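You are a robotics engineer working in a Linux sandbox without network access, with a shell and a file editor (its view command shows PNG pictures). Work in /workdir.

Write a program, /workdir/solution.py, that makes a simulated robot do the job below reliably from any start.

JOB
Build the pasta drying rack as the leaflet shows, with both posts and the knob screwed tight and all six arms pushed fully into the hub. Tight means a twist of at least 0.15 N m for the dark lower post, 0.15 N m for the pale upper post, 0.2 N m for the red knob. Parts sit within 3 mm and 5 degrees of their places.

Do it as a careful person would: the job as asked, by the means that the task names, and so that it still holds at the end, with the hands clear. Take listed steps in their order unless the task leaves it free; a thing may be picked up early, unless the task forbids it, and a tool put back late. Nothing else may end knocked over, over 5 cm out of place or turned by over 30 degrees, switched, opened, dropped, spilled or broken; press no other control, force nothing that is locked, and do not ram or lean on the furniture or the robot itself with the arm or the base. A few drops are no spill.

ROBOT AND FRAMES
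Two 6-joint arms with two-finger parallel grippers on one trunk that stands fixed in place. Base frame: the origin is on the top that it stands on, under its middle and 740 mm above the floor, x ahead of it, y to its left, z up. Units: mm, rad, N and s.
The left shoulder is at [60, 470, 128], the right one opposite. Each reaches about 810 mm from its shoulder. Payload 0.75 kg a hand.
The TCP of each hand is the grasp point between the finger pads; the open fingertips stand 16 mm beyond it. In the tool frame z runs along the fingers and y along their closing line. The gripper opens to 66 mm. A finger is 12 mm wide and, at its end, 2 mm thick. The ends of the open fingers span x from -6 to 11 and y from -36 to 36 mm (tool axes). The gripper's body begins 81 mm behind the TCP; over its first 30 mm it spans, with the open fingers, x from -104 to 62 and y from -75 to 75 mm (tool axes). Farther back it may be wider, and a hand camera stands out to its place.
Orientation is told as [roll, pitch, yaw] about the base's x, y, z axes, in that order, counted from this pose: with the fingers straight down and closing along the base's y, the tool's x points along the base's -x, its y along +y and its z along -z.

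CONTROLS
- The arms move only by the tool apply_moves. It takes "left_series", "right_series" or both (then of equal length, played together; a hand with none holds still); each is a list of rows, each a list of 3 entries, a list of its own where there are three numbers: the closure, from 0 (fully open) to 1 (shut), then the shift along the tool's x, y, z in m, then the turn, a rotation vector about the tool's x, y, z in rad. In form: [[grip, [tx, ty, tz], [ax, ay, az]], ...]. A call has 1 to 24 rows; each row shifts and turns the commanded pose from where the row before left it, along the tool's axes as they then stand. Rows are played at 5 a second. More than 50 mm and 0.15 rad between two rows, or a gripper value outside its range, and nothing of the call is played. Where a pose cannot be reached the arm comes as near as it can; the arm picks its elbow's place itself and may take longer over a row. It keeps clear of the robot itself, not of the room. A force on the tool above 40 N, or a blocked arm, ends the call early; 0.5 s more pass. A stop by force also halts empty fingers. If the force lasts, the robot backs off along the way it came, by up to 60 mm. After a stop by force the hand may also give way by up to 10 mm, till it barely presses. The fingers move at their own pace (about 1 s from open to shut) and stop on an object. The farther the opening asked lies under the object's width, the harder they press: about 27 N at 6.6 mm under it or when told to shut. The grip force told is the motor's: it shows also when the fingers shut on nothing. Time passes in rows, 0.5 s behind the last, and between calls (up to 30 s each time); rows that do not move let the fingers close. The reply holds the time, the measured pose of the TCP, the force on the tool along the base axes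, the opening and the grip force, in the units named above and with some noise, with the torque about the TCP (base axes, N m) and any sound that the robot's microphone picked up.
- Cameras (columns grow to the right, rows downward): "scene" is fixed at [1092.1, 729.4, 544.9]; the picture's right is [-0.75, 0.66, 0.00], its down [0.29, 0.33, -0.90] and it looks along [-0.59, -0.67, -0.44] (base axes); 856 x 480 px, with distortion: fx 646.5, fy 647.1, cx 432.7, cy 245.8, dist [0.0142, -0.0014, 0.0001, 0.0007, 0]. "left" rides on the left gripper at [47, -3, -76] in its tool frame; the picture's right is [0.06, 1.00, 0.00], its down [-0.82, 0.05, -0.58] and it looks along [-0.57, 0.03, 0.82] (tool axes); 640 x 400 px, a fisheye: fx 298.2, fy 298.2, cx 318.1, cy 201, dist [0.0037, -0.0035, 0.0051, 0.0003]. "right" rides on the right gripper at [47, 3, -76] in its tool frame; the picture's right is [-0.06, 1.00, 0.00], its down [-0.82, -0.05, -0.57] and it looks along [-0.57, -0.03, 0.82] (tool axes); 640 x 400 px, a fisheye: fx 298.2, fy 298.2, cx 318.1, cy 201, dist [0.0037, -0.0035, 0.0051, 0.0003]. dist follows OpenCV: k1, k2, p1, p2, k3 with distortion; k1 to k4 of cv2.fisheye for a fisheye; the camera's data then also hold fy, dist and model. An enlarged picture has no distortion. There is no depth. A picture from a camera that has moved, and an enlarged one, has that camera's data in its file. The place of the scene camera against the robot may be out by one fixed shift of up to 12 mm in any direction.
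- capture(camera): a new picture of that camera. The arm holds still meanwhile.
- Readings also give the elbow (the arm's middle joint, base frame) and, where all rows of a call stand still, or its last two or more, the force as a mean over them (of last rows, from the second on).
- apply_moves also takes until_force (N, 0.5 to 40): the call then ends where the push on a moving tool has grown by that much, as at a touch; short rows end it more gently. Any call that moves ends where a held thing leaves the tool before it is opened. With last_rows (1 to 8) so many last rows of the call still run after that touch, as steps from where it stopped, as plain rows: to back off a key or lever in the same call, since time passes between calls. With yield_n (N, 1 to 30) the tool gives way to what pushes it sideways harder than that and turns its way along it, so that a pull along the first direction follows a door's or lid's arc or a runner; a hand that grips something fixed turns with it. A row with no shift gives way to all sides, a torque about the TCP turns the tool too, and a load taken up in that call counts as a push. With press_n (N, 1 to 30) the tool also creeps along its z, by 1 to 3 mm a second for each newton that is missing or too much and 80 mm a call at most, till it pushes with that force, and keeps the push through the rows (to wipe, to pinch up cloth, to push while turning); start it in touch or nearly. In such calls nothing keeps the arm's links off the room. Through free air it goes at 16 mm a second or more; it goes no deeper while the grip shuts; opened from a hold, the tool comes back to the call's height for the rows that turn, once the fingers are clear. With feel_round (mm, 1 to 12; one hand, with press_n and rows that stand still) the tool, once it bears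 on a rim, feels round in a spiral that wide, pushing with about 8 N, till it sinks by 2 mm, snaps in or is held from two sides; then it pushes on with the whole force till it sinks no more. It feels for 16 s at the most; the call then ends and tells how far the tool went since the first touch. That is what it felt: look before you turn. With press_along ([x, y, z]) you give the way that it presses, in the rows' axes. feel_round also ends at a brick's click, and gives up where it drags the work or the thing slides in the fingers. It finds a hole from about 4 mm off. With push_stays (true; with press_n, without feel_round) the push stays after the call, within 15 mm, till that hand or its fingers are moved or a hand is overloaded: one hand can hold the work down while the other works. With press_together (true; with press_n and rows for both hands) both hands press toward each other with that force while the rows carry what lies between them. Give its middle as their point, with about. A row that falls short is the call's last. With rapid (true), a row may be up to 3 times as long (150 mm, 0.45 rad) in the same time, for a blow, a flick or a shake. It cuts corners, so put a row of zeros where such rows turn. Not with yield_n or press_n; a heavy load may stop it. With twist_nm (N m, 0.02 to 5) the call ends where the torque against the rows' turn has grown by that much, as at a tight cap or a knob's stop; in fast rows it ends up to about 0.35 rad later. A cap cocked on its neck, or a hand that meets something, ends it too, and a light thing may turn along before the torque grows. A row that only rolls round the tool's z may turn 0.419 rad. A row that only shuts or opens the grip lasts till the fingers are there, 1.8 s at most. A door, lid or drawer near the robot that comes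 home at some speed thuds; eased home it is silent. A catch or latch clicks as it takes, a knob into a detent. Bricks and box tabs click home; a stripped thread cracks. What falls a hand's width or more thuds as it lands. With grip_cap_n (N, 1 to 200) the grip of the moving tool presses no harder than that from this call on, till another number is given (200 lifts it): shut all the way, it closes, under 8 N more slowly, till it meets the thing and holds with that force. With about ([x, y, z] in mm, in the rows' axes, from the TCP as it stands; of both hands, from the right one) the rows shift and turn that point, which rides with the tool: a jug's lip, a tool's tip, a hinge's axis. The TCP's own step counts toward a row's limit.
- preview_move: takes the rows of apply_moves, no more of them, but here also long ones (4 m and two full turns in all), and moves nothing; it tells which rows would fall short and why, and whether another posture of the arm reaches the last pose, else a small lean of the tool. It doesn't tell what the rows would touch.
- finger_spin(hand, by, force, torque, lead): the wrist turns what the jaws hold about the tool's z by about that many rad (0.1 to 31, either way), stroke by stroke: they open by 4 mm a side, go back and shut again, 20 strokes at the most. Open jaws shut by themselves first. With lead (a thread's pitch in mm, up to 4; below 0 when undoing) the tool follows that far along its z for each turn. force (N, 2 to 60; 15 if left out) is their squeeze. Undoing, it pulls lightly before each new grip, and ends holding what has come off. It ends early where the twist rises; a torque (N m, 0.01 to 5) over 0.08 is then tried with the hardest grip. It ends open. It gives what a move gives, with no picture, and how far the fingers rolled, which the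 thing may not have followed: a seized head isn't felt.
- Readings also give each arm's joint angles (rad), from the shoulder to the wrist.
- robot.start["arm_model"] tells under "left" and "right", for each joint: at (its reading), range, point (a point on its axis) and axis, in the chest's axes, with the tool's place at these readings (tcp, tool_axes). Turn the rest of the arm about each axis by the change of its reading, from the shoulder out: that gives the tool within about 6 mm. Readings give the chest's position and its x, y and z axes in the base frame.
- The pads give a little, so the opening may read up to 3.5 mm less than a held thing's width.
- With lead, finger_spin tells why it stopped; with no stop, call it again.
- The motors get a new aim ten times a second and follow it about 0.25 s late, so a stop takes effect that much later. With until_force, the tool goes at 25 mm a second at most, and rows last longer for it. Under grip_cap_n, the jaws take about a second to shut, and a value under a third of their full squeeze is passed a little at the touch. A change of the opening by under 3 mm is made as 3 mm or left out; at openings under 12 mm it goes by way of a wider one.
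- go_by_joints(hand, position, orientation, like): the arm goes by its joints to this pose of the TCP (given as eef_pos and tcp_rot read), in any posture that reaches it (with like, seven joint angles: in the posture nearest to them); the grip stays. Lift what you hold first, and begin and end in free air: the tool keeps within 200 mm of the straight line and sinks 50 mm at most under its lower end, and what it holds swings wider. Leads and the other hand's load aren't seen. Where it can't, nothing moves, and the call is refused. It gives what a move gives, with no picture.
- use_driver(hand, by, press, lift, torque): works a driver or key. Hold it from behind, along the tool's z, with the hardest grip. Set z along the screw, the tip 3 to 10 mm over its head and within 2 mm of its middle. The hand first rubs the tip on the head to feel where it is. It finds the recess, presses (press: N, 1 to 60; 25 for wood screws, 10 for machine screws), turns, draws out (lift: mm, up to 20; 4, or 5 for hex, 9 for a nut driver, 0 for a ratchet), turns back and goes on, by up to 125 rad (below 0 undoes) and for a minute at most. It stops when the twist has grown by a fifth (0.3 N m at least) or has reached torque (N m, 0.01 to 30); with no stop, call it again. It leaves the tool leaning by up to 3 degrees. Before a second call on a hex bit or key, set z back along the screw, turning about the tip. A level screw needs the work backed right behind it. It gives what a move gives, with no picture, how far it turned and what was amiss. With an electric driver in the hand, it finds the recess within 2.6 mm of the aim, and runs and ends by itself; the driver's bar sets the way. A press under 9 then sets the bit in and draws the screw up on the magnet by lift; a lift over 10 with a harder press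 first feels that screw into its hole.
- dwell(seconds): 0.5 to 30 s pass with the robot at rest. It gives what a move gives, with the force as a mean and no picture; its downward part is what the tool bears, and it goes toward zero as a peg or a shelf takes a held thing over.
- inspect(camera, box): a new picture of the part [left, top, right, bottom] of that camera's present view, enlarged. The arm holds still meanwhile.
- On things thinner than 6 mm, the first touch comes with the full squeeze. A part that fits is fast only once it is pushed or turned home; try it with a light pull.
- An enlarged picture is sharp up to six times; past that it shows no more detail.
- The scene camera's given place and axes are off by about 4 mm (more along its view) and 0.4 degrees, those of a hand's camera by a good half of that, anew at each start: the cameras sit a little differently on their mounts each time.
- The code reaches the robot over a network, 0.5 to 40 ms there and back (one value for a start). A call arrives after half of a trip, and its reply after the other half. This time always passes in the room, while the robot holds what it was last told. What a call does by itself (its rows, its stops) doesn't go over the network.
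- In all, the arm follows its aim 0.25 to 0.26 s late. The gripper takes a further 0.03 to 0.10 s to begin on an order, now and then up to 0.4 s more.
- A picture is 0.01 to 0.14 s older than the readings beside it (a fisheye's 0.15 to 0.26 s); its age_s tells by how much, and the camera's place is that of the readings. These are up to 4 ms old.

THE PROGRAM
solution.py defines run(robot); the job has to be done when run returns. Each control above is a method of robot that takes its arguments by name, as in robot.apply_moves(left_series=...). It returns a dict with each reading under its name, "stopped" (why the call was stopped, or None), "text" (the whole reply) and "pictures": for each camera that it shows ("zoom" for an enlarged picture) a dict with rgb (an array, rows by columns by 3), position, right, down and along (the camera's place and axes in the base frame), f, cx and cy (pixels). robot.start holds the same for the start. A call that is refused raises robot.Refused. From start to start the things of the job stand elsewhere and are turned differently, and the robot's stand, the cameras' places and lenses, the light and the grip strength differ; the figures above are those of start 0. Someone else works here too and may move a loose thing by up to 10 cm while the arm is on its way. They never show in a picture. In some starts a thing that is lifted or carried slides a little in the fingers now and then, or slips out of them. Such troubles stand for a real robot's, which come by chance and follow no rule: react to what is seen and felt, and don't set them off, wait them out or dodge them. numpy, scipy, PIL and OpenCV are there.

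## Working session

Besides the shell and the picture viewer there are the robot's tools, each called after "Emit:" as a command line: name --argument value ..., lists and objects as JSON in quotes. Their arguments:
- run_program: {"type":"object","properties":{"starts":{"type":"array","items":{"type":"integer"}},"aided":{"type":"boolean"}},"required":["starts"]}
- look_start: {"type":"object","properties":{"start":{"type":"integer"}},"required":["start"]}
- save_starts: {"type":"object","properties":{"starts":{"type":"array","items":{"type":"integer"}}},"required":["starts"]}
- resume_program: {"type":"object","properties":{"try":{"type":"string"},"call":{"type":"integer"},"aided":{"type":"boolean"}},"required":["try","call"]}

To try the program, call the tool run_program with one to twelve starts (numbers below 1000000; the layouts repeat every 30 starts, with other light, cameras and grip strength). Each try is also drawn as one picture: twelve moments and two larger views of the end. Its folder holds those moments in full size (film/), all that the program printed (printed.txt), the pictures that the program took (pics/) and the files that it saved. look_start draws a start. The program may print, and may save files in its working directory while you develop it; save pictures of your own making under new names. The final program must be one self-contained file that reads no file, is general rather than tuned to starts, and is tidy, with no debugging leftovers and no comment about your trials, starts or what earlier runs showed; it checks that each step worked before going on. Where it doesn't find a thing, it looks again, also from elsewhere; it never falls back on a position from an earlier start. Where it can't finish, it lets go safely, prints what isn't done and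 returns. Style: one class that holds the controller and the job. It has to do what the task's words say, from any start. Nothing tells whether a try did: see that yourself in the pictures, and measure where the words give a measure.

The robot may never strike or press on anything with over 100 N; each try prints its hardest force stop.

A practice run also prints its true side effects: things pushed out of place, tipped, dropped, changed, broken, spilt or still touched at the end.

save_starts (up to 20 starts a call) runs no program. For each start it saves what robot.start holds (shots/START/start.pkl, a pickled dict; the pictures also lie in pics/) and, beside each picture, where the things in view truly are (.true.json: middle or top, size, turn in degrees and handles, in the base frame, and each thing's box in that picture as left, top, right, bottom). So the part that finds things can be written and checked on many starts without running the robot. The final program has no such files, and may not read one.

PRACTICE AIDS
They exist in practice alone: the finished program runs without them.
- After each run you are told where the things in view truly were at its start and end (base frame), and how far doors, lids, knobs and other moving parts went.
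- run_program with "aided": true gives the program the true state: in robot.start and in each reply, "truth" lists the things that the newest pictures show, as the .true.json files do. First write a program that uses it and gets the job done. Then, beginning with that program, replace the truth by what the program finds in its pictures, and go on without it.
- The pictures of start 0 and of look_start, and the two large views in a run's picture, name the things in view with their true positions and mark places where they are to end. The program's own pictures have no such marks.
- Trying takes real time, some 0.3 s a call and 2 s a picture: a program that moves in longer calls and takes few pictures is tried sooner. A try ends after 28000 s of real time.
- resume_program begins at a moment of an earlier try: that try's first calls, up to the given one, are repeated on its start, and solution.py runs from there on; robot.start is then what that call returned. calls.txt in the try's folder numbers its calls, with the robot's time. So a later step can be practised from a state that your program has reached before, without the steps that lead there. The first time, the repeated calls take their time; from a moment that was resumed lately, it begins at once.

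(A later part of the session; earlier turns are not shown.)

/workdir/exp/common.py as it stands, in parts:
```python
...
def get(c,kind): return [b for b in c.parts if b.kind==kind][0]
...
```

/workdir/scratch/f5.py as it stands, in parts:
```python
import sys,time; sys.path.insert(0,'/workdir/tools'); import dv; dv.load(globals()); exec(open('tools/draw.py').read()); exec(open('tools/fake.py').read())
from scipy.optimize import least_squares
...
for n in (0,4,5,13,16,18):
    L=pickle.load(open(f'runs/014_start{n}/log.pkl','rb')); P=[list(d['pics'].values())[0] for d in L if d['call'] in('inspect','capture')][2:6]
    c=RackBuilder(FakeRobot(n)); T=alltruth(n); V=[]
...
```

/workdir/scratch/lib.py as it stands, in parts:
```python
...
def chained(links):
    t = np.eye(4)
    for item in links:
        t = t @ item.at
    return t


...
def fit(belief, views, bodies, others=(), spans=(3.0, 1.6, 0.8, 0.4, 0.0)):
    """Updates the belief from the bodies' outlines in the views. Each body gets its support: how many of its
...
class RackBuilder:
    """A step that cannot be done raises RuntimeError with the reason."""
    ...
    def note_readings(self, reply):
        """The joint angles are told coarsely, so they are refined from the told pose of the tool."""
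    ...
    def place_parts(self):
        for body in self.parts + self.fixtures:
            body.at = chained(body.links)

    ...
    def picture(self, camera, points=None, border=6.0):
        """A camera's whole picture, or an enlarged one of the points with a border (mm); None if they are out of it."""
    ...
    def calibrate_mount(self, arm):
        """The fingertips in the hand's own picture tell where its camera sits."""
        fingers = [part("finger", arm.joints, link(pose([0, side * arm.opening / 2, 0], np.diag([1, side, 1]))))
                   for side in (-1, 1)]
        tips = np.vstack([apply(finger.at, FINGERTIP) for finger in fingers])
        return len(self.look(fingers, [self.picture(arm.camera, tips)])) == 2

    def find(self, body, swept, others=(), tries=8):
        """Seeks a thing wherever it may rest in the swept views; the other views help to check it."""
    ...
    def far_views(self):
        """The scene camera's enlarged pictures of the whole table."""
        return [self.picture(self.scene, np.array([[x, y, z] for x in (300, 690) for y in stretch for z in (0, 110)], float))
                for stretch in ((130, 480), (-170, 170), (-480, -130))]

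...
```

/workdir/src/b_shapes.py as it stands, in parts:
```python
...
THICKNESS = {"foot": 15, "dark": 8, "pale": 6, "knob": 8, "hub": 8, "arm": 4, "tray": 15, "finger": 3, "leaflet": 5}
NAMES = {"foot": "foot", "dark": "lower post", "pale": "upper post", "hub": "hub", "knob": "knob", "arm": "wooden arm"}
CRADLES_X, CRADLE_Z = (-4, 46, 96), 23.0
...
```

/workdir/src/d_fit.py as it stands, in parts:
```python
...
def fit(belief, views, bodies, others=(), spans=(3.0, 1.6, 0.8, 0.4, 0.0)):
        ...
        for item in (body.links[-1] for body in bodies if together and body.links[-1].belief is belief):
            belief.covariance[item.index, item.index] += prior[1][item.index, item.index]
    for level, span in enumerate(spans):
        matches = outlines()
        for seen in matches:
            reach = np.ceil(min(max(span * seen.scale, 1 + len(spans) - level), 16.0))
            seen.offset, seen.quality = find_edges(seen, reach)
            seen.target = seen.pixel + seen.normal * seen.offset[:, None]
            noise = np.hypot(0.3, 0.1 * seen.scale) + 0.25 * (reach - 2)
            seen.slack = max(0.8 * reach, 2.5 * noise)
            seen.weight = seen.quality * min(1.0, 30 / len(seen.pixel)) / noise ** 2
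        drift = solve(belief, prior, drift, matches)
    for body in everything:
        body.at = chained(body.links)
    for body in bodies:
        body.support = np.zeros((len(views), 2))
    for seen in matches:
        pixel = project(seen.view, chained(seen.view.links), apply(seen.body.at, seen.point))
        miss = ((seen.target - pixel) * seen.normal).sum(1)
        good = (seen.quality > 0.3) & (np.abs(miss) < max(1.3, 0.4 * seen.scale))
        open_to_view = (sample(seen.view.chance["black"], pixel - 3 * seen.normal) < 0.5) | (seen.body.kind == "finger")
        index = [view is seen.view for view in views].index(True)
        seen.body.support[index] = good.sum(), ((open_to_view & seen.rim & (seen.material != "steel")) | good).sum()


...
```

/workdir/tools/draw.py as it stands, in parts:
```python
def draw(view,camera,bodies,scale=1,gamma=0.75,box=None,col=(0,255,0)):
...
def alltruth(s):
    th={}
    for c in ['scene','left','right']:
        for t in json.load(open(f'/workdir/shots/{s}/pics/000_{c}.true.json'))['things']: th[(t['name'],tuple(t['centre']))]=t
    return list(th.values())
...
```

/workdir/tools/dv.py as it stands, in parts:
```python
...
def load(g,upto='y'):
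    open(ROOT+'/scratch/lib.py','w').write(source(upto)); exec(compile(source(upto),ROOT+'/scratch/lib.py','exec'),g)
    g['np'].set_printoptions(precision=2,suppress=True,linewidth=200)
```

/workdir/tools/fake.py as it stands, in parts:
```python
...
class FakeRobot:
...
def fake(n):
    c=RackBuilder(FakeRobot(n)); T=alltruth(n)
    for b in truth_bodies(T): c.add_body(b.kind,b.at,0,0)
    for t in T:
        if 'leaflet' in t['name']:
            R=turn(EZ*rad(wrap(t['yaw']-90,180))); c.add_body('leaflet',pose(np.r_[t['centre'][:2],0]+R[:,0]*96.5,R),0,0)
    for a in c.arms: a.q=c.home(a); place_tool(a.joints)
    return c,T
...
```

```bash
cd /workdir; python3 - <<'E'
s=open('/workdir/src/d_fit.py').read()
s=s.replace("noise = np.hypot(0.3, 0.1 * seen.scale) + 0.25 * (reach - 2)","noise = np.hypot(0.3, ROUGHNESS.get(seen.body.kind, 0.1) * seen.scale) + 0.25 * (reach - 2)")
s=s.replace("(np.abs(miss) < max(1.3, 0.4 * seen.scale))","(np.abs(miss) < max(1.3, (0.3 + ROUGHNESS.get(seen.body.kind, 0.1)) * seen.scale))")
open('/workdir/src/d_fit.py','w').write(s)
s=open('/workdir/src/b_shapes.py').read()
s=s.replace('NAMES = {','ROUGHNESS = {"tray": 2.0, "leaflet": 2.5, "foot": 0.3}\nNAMES = {',1)
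open('/workdir/src/b_shapes.py','w').write(s)
E
(python3 scratch/f2.py 13 18 4 10 > scratch/o2.txt 2>&1 &) ; python3 scratch/f2.py 5 8 0 16 | cut -c1-300|grep -v near; sleep 20; cut -c1-300 scratch/o2.txt|grep -v near
```

```text
5 74s foot@8 0.59 e13 z1.0 tray@8 0.74 e18 z1.0 tray@8 0.72 e14 z1.0 leaflet@8 0.69 e5 z1.0 [3/4] [4/4] dark@6 0.63 e9 z1.0 hub@6 0.79 e4 z1.0 pale@6 0.77 e3 z0.0 [7/10] knob@5 0.65 e4 z1.0 [6/11] [4/8] [7/8] [5/14] [5/14]
     14 fo[0,3,0] da[1,0,0] hu[1,1,0] pa[0,5,0] ar[-1,4,0] ar[0,4,0] ar[0,4,0] kn[-2,3,-1] ar[2,1,0] ar[2,1,0] ar[2,2,0] tr[2,0,-6] tr[-1,4,-5] le[0,2,1]
8 101s foot@8 0.66 e45 z1.0 tray@8 0.75 e49 z1.0 tray@8 0.72 e43 z1.0 leaflet@8 0.70 e1730 z1.0 [1/4] [0/4] hub@6 0.65 e53 z1.0 knob@6 0.38 e41 z0.2 [0/9] pale@5 0.80 e23 z0.0 [4/10] [2/7] [0/7] dark@2 0.83 e21 z1.0 [6/14] [4/14]
     14 fo[-3,21,-1] hu[-3,19,-4] kn[0,18,7] ar[-3,23,0] ar[-3,23,0] ar[-3,23,0] pa[-3,22,1] da[-2,16,-1] ar[0,16,0] ar[0,16,0] ar[-1,16,0] tr[-3,26,-6] tr[0,15,-6] le[999,999,999]
0 80s foot@8 0.69 e2 z1.0 tray@8 0.70 e597 z1.0 tray@8 0.64 e11 z1.0 leaflet@8 0.72 e7 z1.0 [3/4] [4/4] hub@6 0.58 e3 z1.0 [5/8] knob@5 0.54 e5 z1.0 pale@5 0.85 e5 z0.0 [5/10] [3/7] [5/7] dark@2 0.87 e1 z1.0 [6/14] [5/14]
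     14 fo[-1,2,0] hu[1,1,0] ar[-2,3,0] ar[-2,3,0] ar[-2,3,0] kn[-2,3,-1] pa[-2,2,0] da[1,2,0] ar[0,1,0] ar[1,1,0] ar[0,2,0] tr[36,-592,-6] tr[-2,4,-5] le[-1,1,0]
16 98s foot@8 0.70 e18 z1.0 tray@8 0.58 e33 z1.0 tray@8 0.56 e44 z1.0 leaflet@8 0.75 e56 z1.0 [1/4] [4/4] dark@6 0.69 e19 z1.0 hub@6 0.67 e19 z1.0 knob@6 0.71 e20 z1.0 [7/10] pale@5 0.81 e11 z1.0 [6/11] [4/8] [7/8] [4/14] [6/14]
     14 fo[-3,8,-1] da[-2,6,0] hu[-2,7,0] kn[-4,10,-1] ar[-4,10,0] ar[-4,10,0] ar[-3,11,0] pa[-4,9,0] ar[-2,7,0] ar[-1,6,0] ar[0,7,0] tr[-2,6,-6] tr[-4,10,-6] le[-19,14,0]
13 81s foot@8 0.66 e16 z1.0 tray@8 0.63 e22 z1.0 tray@8 0.50 e16 z1.0 leaflet@8 0.76 e48 z1.0 [2/4] [4/4] dark@6 0.77 e6 z1.0 hub@6 0.52 e6 z1.0 [5/9] knob@5 0.41 e7 z-0.0 pale@5 0.85 e7 z1.0 [5/11] [4/8] [6/8] [4/14] [5/14]
     14 fo[5,5,-1] da[9,2,0] hu[9,2,0] ar[3,5,-2] ar[3,5,-2] ar[3,6,-1] kn[1,5,-4] pa[2,5,-3] ar[9,3,0] ar[9,4,1] ar[9,4,1] tr[3,6,-7] tr[9,2,-5] le[-18,18,-3]
18 104s foot@8 0.63 e18 z1.0 tray@8 0.78 e15 z1.0 tray@8 0.65 e26 z1.0 leaflet@8 0.59 e17 z1.0 [2/4] [4/4] knob@6 0.71 e4 z1.0 pale@6 0.88 e6 z0.0 [7/9] [4/9] [0/6] [5/6] hub@2 0.80 e2 z1.0 [6/13] dark@1 0.82 e6 z1.0 [5/14]
     14 fo[3,0,0] kn[1,3,0] pa[1,1,0] ar[0,2,0] ar[2,2,0] ar[2,2,0] hu[4,-2,0] ar[5,-2,0] ar[5,-1,0] ar[5,-1,0] da[5,-3,0] tr[1,2,-6] tr[4,-3,-6] le[1,-2,0]
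4 89s foot@8 0.57 e11 z1.0 tray@8 0.82 e10 z1.0 tray@8 0.50 e14 z1.0 leaflet@8 0.70 e30 z1.0 [2/4] [3/4] hub@6 0.71 e10 z1.0 [4/8] knob@5 0.70 e9 z1.0 pale@5 0.68 e9 z0.1 [5/10] [4/7] [4/7] dark@2 0.84 e1 z1.0 [7/14] [5/14]
     14 fo[-3,3,-1] hu[-1,2,0] ar[-6,5,0] ar[-5,5,0] ar[-4,6,0] kn[-6,5,0] pa[-7,4,0] da[-1,2,0] ar[-1,3,0] ar[0,2,0] ar[0,3,0] tr[-5,6,-5] tr[-1,1,-6] le[-23,-8,0]
10 84s foot@8 0.69 e5 z1.0 tray@8 0.80 e11 z1.0 tray@8 0.67 e10 z1.0 leaflet@8 0.60 e1730 z1.0 [2/4] [4/4] pale@6 0.75 e4 z0.0 [6/8] knob@5 0.62 e4 z1.0 [6/9] [2/6] [1/6] dark@2 0.42 e22 z1.0 hub@2 0.61 e10 z1.0 [3/14] [1/14]
     14 fo[10,-3,0] pa[7,-2,0] ar[8,-1,0] ar[8,-1,1] ar[8,-1,1] kn[6,-2,-1] da[7,-19,0] hu[11,-9,-1] ar[12,-6,0] ar[12,-9,-1] ar[12,-10,-1] tr[12,-9,-6] tr[7,-1,-5] le[999,999,999]
```

```bash
cd /workdir; python3 - <<'E'
import cv2,numpy as np
a=cv2.imread('scratch/s8.jpg')[:400]; b=cv2.imread('scratch/s10.jpg')[800:1200]
cv2.imwrite('scratch/m.png',np.vstack([a,b]))
E
```

```text
(no output)
```

View /workdir/scratch/m.png

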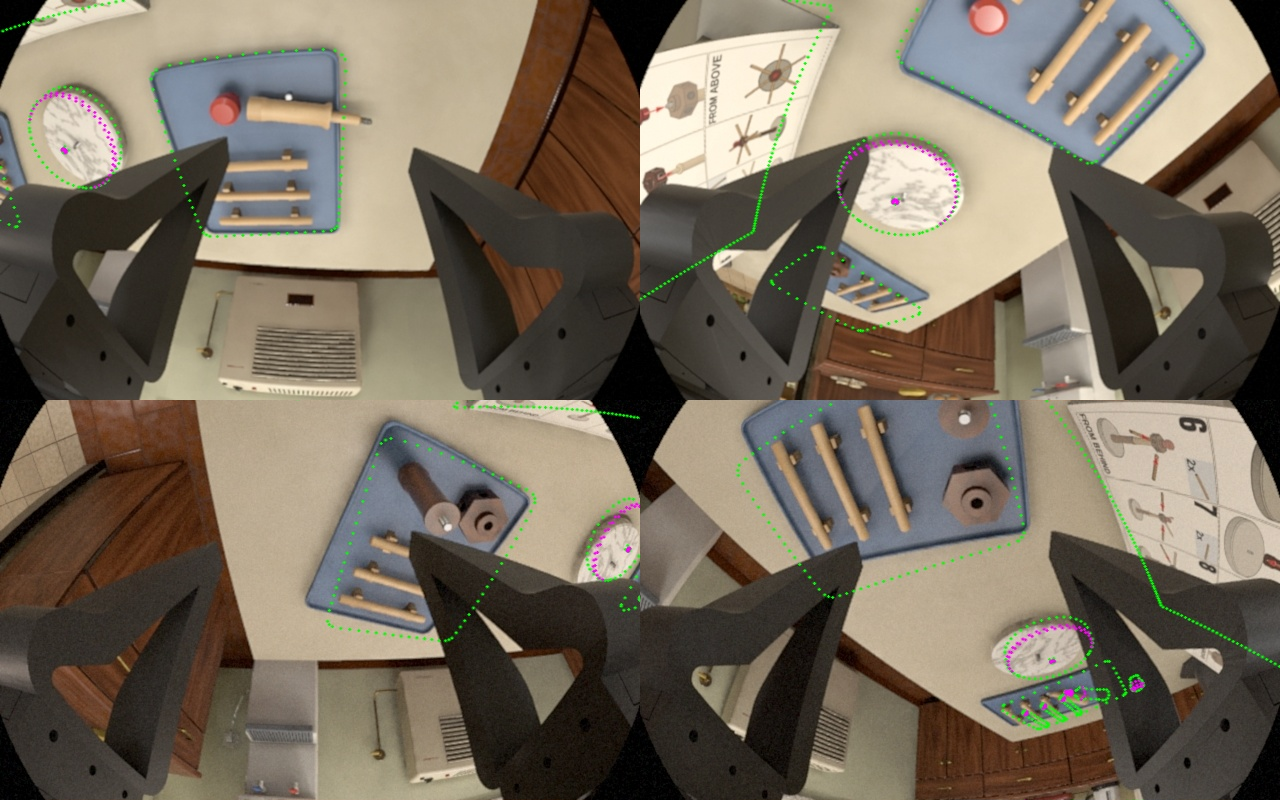

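```bash
cd /workdir; cat > scratch/f6.py <<'E'
# cache states before each survey look
import sys,time,copy; sys.path.insert(0,'/workdir/tools'); import dv; dv.load(globals()); exec(open('tools/draw.py').read()); exec(open('tools/fake.py').read())
for n in map(int,sys.argv[1:]):
    L=pickle.load(open(f'runs/014_start{n}/log.pkl','rb')); P=[]; cur={}
    for d in L:
        cur={**cur,**d}
        if d['call'] in('inspect','capture'): P.append(cur)
    c=RackBuilder(FakeRobot(n)); T=alltruth(n)
    def call(name,**kw):
        d=P.pop(0); c.note_readings(d); return dict(d,pictures=d['pics'])
    c.call=call; c.box_round=lambda *a:[0]
    for a in c.arms: c.note_readings(P[0]); c.calibrate_mount(a)
    whole,far=c.picture(c.scene),c.far_views(); out=[]
    for b in [c.foot,*c.trays,c.leaflet]: c.find(b,[whole],far); out.append((b.kind,round(b.score,2),b.support.astype(int).tolist()))
    print(n,out)
    del c.call,c.box_round; c.robot=None; pickle.dump((c.__dict__,P,whole,far),open(f'scratch/st{n}.pkl','wb'))
E
(python3 scratch/f6.py 13 18 4 10 > scratch/o2.txt 2>&1 &) ; python3 scratch/f6.py 5 8 0 16 >/dev/null; sleep 5; cut -c1-400 scratch/o2.txt
cat > scratch/f7.py <<'E'
import sys,time,copy; sys.path.insert(0,'/workdir/tools'); import dv; dv.load(globals()); exec(open('tools/draw.py').read()); exec(open('tools/fake.py').read())
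ims=[]
for n,k in ((8,0),(10,4)):
    d,P,whole,far=pickle.load(open(f'scratch/st{n}.pkl','rb')); c=RackBuilder.__new__(RackBuilder); c.__dict__.update(d)
    a=c.arms[k//4]; c.note_readings(P[k]); c.call=lambda name,**kw:dict(pictures=P[k]['pics']); v=c.picture(a.camera); B=c.parts+c.fixtures
    row=[draw(v,chained(v.links),B)]; _s=solve; _se=search
    def search(*x):
        r=_se(*x); print('  search',[s.body.kind for s in x[1]],round(r[1],2),r[0][0].slack if r[0] else None); return r
    def solve(*x):
        r=_s(*x); c.place_parts(); row.append(draw(v,chained(v.links),B)); return r
    fit(c.belief,[v],B); solve=_s; search=_se; print([(b.kind,b.support) for b in B],len(row))
    ims.append(np.hstack([row[i][:330,:520] if n==8 else row[i][:330,120:] for i in (0,1,3)]))
cv2.imwrite('scratch/m.png',np.vstack(ims))
E
python3 scratch/f7.py
```

```text
13 [('foot', np.float64(0.66), [[57, 67], [226, 235], [209, 219], [129, 138]]), ('tray', np.float64(0.63), [[52, 60], [129, 148], [78, 97], [29, 30]]), ('tray', np.float64(0.5), [[26, 78], [0, 0], [35, 75], [39, 140]]), ('leaflet', np.float64(0.76), [[57, 94], [20, 23], [31, 45], [21, 24]])]
18 [('foot', np.float64(0.63), [[99, 107], [198, 208], [232, 250], [92, 92]]), ('tray', np.float64(0.78), [[25, 66], [18, 21], [41, 121], [47, 160]]), ('tray', np.float64(0.65), [[51, 64], [23, 23], [113, 132], [136, 159]]), ('leaflet', np.float64(0.59), [[80, 115], [30, 30], [27, 27], [0, 0]])]
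4 [('foot', np.float64(0.57), [[58, 82], [68, 134], [71, 146], [0, 0]]), ('tray', np.float64(0.82), [[89, 92], [136, 152], [65, 66], [0, 0]]), ('tray', np.float64(0.5), [[13, 67], [0, 0], [21, 67], [22, 158]]), ('leaflet', np.float64(0.7), [[82, 111], [20, 40], [25, 47], [14, 19]])]
10 [('foot', np.float64(0.69), [[68, 69], [176, 181], [223, 231], [65, 65]]), ('tray', np.float64(0.8), [[49, 54], [44, 45], [131, 160], [120, 160]]), ('tray', np.float64(0.67), [[20, 68], [44, 146], [6, 57], [0, 0]]), ('leaflet', np.float64(0.6), [[67, 91], [25, 25], [28, 28], [32, 32]])]
  search ['foot', 'tray', 'tray'] 0.26 113.23661663929784
  search ['foot'] 0.25 27.786877641678313
  search ['tray'] 0.58 35.390155875115674
  search ['tray'] 0.14 26.107377826943814
  search ['leaflet'] 0.0 None
  search ['foot'] 0.0 None
  search ['tray'] 0.57 13.826553543986266
  search ['tray'] 0.0 None
  search ['leaflet'] 0.0 None
[('foot', array([[ 50., 107.]])), ('tray', array([[75., 84.]])), ('tray', array([[0., 5.]])), ('leaflet', array([[7., 7.]]))] 9
  search ['foot', 'tray', 'tray'] 0.33 113.08394093591232
  search ['foot'] 0.31 25.502801299173278
  search ['tray'] 0.75 34.626983659236615
  search ['tray'] 0.04 None
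  search ['leaflet'] 0.0 None
  search ['foot'] 0.0 None
  search ['tray'] 0.47 14.30777817740601
  search ['tray'] 0.0 None
[('foot', array([[21., 33.]])), ('tray', array([[40., 85.]])), ('tray', array([[0., 1.]])), ('leaflet', array([[0., 0.]]))] 9
```

View /workdir/scratch/m.png

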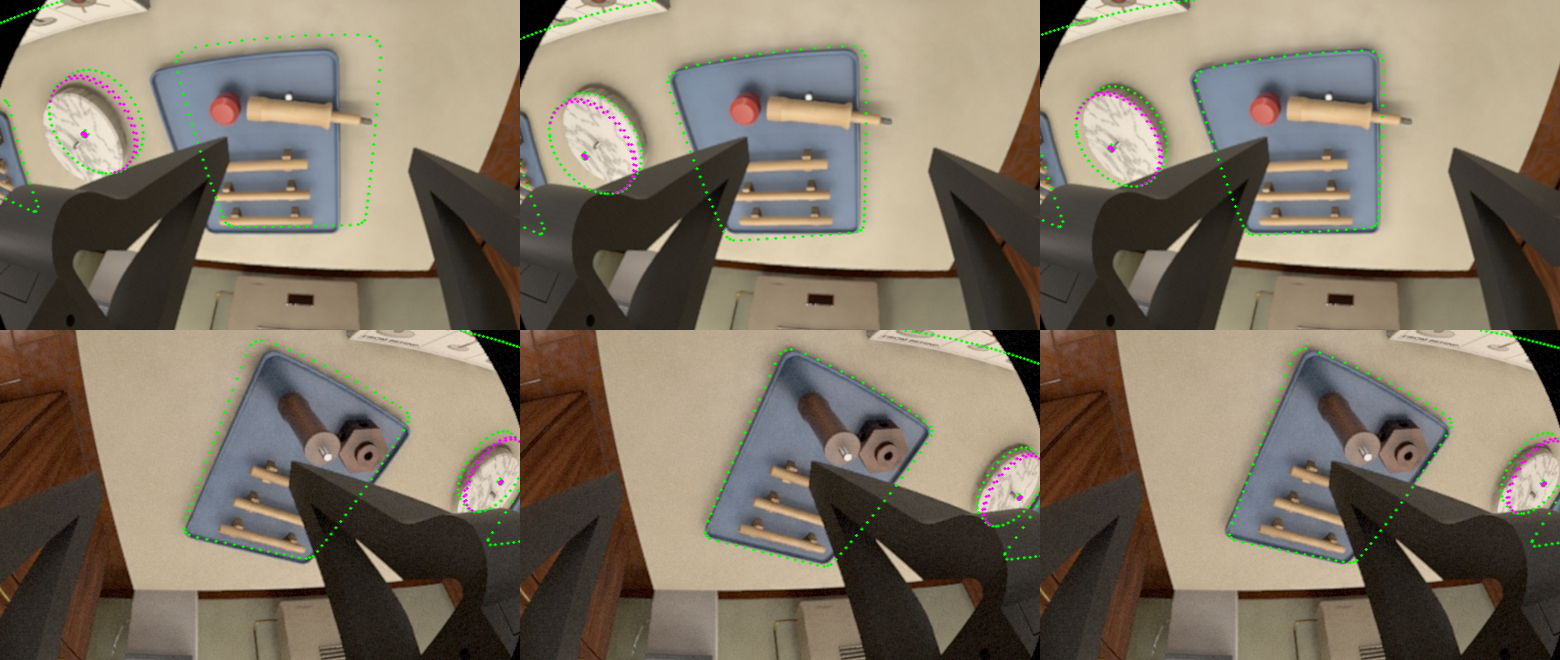

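```bash
cd /workdir && ls -la . src tools exp scratch runs && wc -l src/*
```

```text
.:
total 120
drwxr-xr-x 10 agent agent  4096 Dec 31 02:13 .
drwxr-xr-x 22 root  root   4096 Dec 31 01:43 ..
drwxr-xr-x  2 agent agent  4096 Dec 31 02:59 exp
drwxr-xr-x  2 agent agent  4096 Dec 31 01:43 pics
drwxr-xr-x 25 agent agent  4096 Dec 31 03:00 runs
drwxr-xr-x  3 agent agent  4096 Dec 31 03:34 scratch
drwxr-xr-x 22 agent agent  4096 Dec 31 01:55 shots
-rw-r--r--  1 agent agent 75933 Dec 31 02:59 solution.py
drwxr-xr-x  2 agent agent  4096 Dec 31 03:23 src
drwxr-xr-x  3 agent agent  4096 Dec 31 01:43 start0
drwxr-xr-x  2 agent agent  4096 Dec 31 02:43 tools

exp:
total 48
drwxr-xr-x  2 agent agent 4096 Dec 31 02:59 .
drwxr-xr-x 10 agent agent 4096 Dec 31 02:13 ..
-rw-r--r--  1 agent agent 1931 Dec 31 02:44 common.py
-rw-r--r--  1 agent agent 1500 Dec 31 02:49 e10.py
-rw-r--r--  1 agent agent  401 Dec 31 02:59 e11.py
-rw-r--r--  1 agent agent 1370 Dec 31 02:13 e3.py
-rw-r--r--  1 agent agent 1408 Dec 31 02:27 e4.py
-rw-r--r--  1 agent agent  527 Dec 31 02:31 e5.py
-rw-r--r--  1 agent agent  907 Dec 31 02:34 e6.py
-rw-r--r--  1 agent agent 1285 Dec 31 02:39 e7.py
-rw-r--r--  1 agent agent  634 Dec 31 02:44 e8.py
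-rw-r--r--  1 agent agent  979 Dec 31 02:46 e9.py

runs:
total 100
drwxr-xr-x 25 agent agent 4096 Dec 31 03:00 .
drwxr-xr-x 10 agent agent 4096 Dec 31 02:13 ..
drwxr-xr-x  3 agent agent 4096 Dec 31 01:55 002_start1
drwxr-xr-x  4 agent agent 4096 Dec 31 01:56 003_start0
drwxr-xr-x  4 agent agent 4096 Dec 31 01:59 004_start0
drwxr-xr-x  4 agent agent 4096 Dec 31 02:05 005_start0
drwxr-xr-x  4 agent agent 4096 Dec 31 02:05 005_start1
drwxr-xr-x  4 agent agent 4096 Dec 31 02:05 005_start7
drwxr-xr-x  4 agent agent 4096 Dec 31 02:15 006_start0
drwxr-xr-x  4 agent agent 4096 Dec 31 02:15 006_start2
drwxr-xr-x  4 agent agent 4096 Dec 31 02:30 007_start7
drwxr-xr-x  4 agent agent 4096 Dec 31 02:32 008_start7
drwxr-xr-x  4 agent agent 4096 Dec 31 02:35 009_start7
drwxr-xr-x  4 agent agent 4096 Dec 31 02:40 010_start7
drwxr-xr-x  4 agent agent 4096 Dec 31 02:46 011_start15
drwxr-xr-x  4 agent agent 4096 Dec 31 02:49 012_start15
drwxr-xr-x  4 agent agent 4096 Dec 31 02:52 013_start15
drwxr-xr-x  4 agent agent 4096 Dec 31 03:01 014_start0
drwxr-xr-x  4 agent agent 4096 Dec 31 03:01 014_start10
drwxr-xr-x  4 agent agent 4096 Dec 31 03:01 014_start13
drwxr-xr-x  4 agent agent 4096 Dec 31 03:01 014_start16
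drwxr-xr-x  4 agent agent 4096 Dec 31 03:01 014_start18
drwxr-xr-x  4 agent agent 4096 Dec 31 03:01 014_start4
drwxr-xr-x  4 agent agent 4096 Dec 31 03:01 014_start5
drwxr-xr-x  4 agent agent 4096 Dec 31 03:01 014_start8

scratch:
total 631736
drwxr-xr-x  3 agent agent     4096 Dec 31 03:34 .
drwxr-xr-x 10 agent agent     4096 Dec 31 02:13 ..
-rw-r--r--  1 agent agent   723822 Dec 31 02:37 a.jpg
-rw-r--r--  1 agent agent      748 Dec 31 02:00 a1.py
-rw-r--r--  1 agent agent     1062 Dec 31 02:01 a2.py
-rw-r--r--  1 agent agent   147988 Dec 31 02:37 b.jpg
-rw-r--r--  1 agent agent   163184 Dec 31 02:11 cal.pkl
-rw-r--r--  1 agent agent     1886 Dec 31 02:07 col.py
-rw-r--r--  1 agent agent   104856 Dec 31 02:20 f0.jpg
-rw-r--r--  1 agent agent     1202 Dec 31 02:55 f1.py
-rw-r--r--  1 agent agent   121445 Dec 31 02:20 f2.jpg
-rw-r--r--  1 agent agent     2315 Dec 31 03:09 f2.py
-rw-r--r--  1 agent agent     1069 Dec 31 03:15 f3.py
-rw-r--r--  1 agent agent      983 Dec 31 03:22 f4.py
-rw-r--r--  1 agent agent     1738 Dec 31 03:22 f5.py
-rw-r--r--  1 agent agent      977 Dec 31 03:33 f6.py
-rw-r--r--  1 agent agent      993 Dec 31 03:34 f7.py
-rw-r--r--  1 agent agent     1067 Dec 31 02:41 g1.py
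-rw-r--r--  1 agent agent     1731 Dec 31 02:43 g2.py
-rw-r--r--  1 agent agent     1164 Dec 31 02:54 l1.py
-rw-r--r--  1 agent agent    73229 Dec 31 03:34 lib.py
-rw-r--r--  1 agent agent  1482344 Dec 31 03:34 m.png
-rw-r--r--  1 agent agent   898048 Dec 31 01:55 m0.jpg
-rw-r--r--  1 agent agent   853602 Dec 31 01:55 m1.jpg
-rw-r--r--  1 agent agent     1271 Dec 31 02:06 meas.py
-rw-r--r--  1 agent agent     1165 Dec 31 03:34 o2.txt
-rw-r--r--  1 agent agent     1699 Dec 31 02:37 r1.py
-rw-r--r--  1 agent agent      604 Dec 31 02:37 r2.py
-rw-r--r--  1 agent agent     1198 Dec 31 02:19 room.py
-rw-r--r--  1 agent agent   580506 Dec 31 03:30 s0.jpg
-rw-r--r--  1 agent agent      425 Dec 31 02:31 s1.py
-rw-r--r--  1 agent agent   647304 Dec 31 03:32 s10.jpg
-rw-r--r--  1 agent agent   583514 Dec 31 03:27 s13.jpg
-rw-r--r--  1 agent agent   646858 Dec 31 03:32 s16.jpg
-rw-r--r--  1 agent agent   649639 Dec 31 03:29 s18.jpg
-rw-r--r--  1 agent agent      835 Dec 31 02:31 s2.py
-rw-r--r--  1 agent agent   648383 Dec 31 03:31 s4.jpg
-rw-r--r--  1 agent agent   648249 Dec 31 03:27 s5.jpg
-rw-r--r--  1 agent agent   524378 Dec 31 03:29 s8.jpg
drwxr-xr-x  2 agent agent     4096 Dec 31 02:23 src_v1
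-rw-r--r--  1 agent agent 79648584 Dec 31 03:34 st0.pkl
-rw-r--r--  1 agent agent 79649120 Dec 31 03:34 st10.pkl
-rw-r--r--  1 agent agent 79649120 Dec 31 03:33 st13.pkl
-rw-r--r--  1 agent agent 79648615 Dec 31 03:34 st16.pkl
-rw-r--r--  1 agent agent 79649172 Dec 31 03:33 st18.pkl
-rw-r--r--  1 agent agent 79649776 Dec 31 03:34 st4.pkl
-rw-r--r--  1 agent agent 79649800 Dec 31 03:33 st5.pkl
-rw-r--r--  1 agent agent 79649015 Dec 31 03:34 st8.pkl
-rw-r--r--  1 agent agent     1290 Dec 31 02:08 t1.py
-rw-r--r--  1 agent agent     1827 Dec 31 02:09 t2.py
-rw-r--r--  1 agent agent     2210 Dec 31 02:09 t3.py
-rw-r--r--  1 agent agent     1818 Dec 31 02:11 t4.py
-rw-r--r--  1 agent agent     2669 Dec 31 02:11 t5.py
-rw-r--r--  1 agent agent      455 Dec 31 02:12 t6.py
-rw-r--r--  1 agent agent     1172 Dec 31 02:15 t7.py
-rw-r--r--  1 agent agent      538 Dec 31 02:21 x1.py

src:
total 100
drwxr-xr-x  2 agent agent  4096 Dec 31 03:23 .
drwxr-xr-x 10 agent agent  4096 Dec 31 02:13 ..
-rw-r--r--  1 agent agent  2229 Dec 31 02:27 a_head.py
-rw-r--r--  1 agent agent 12265 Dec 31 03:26 b_shapes.py
-rw-r--r--  1 agent agent  4775 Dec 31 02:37 c_views.py
-rw-r--r--  1 agent agent 14311 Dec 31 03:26 d_fit.py
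-rw-r--r--  1 agent agent  5356 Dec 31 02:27 e_arm.py
-rw-r--r--  1 agent agent  2170 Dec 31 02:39 f_grasps.py
-rw-r--r--  1 agent agent  5251 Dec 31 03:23 g_find.py
-rw-r--r--  1 agent agent 12612 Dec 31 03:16 k_robot.py
-rw-r--r--  1 agent agent  7889 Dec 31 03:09 l_look.py
-rw-r--r--  1 agent agent  6362 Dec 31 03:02 n_handle.py

tools:
total 40
drwxr-xr-x  2 agent agent 4096 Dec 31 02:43 .
drwxr-xr-x 10 agent agent 4096 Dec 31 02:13 ..
-rw-r--r--  1 agent agent 2237 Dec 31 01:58 base0.py
-rw-r--r--  1 agent agent  434 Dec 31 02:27 build.py
-rw-r--r--  1 agent agent 1470 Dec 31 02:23 draw.py
-rw-r--r--  1 agent agent  428 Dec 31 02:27 dv.py
-rw-r--r--  1 agent agent 1463 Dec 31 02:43 fake.py
-rw-r--r--  1 agent agent 2628 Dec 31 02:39 hooks.py
-rw-r--r--  1 agent agent 1573 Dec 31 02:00 kin.py
-rw-r--r--  1 agent agent  666 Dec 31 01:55 tab.py
   87 src/a_head.py
  243 src/b_shapes.py
   99 src/c_views.py
  269 src/d_fit.py
  110 src/e_arm.py
   46 src/f_grasps.py
   97 src/g_find.py
  232 src/k_robot.py
  153 src/l_look.py
  123 src/n_handle.py
 1459 total
```

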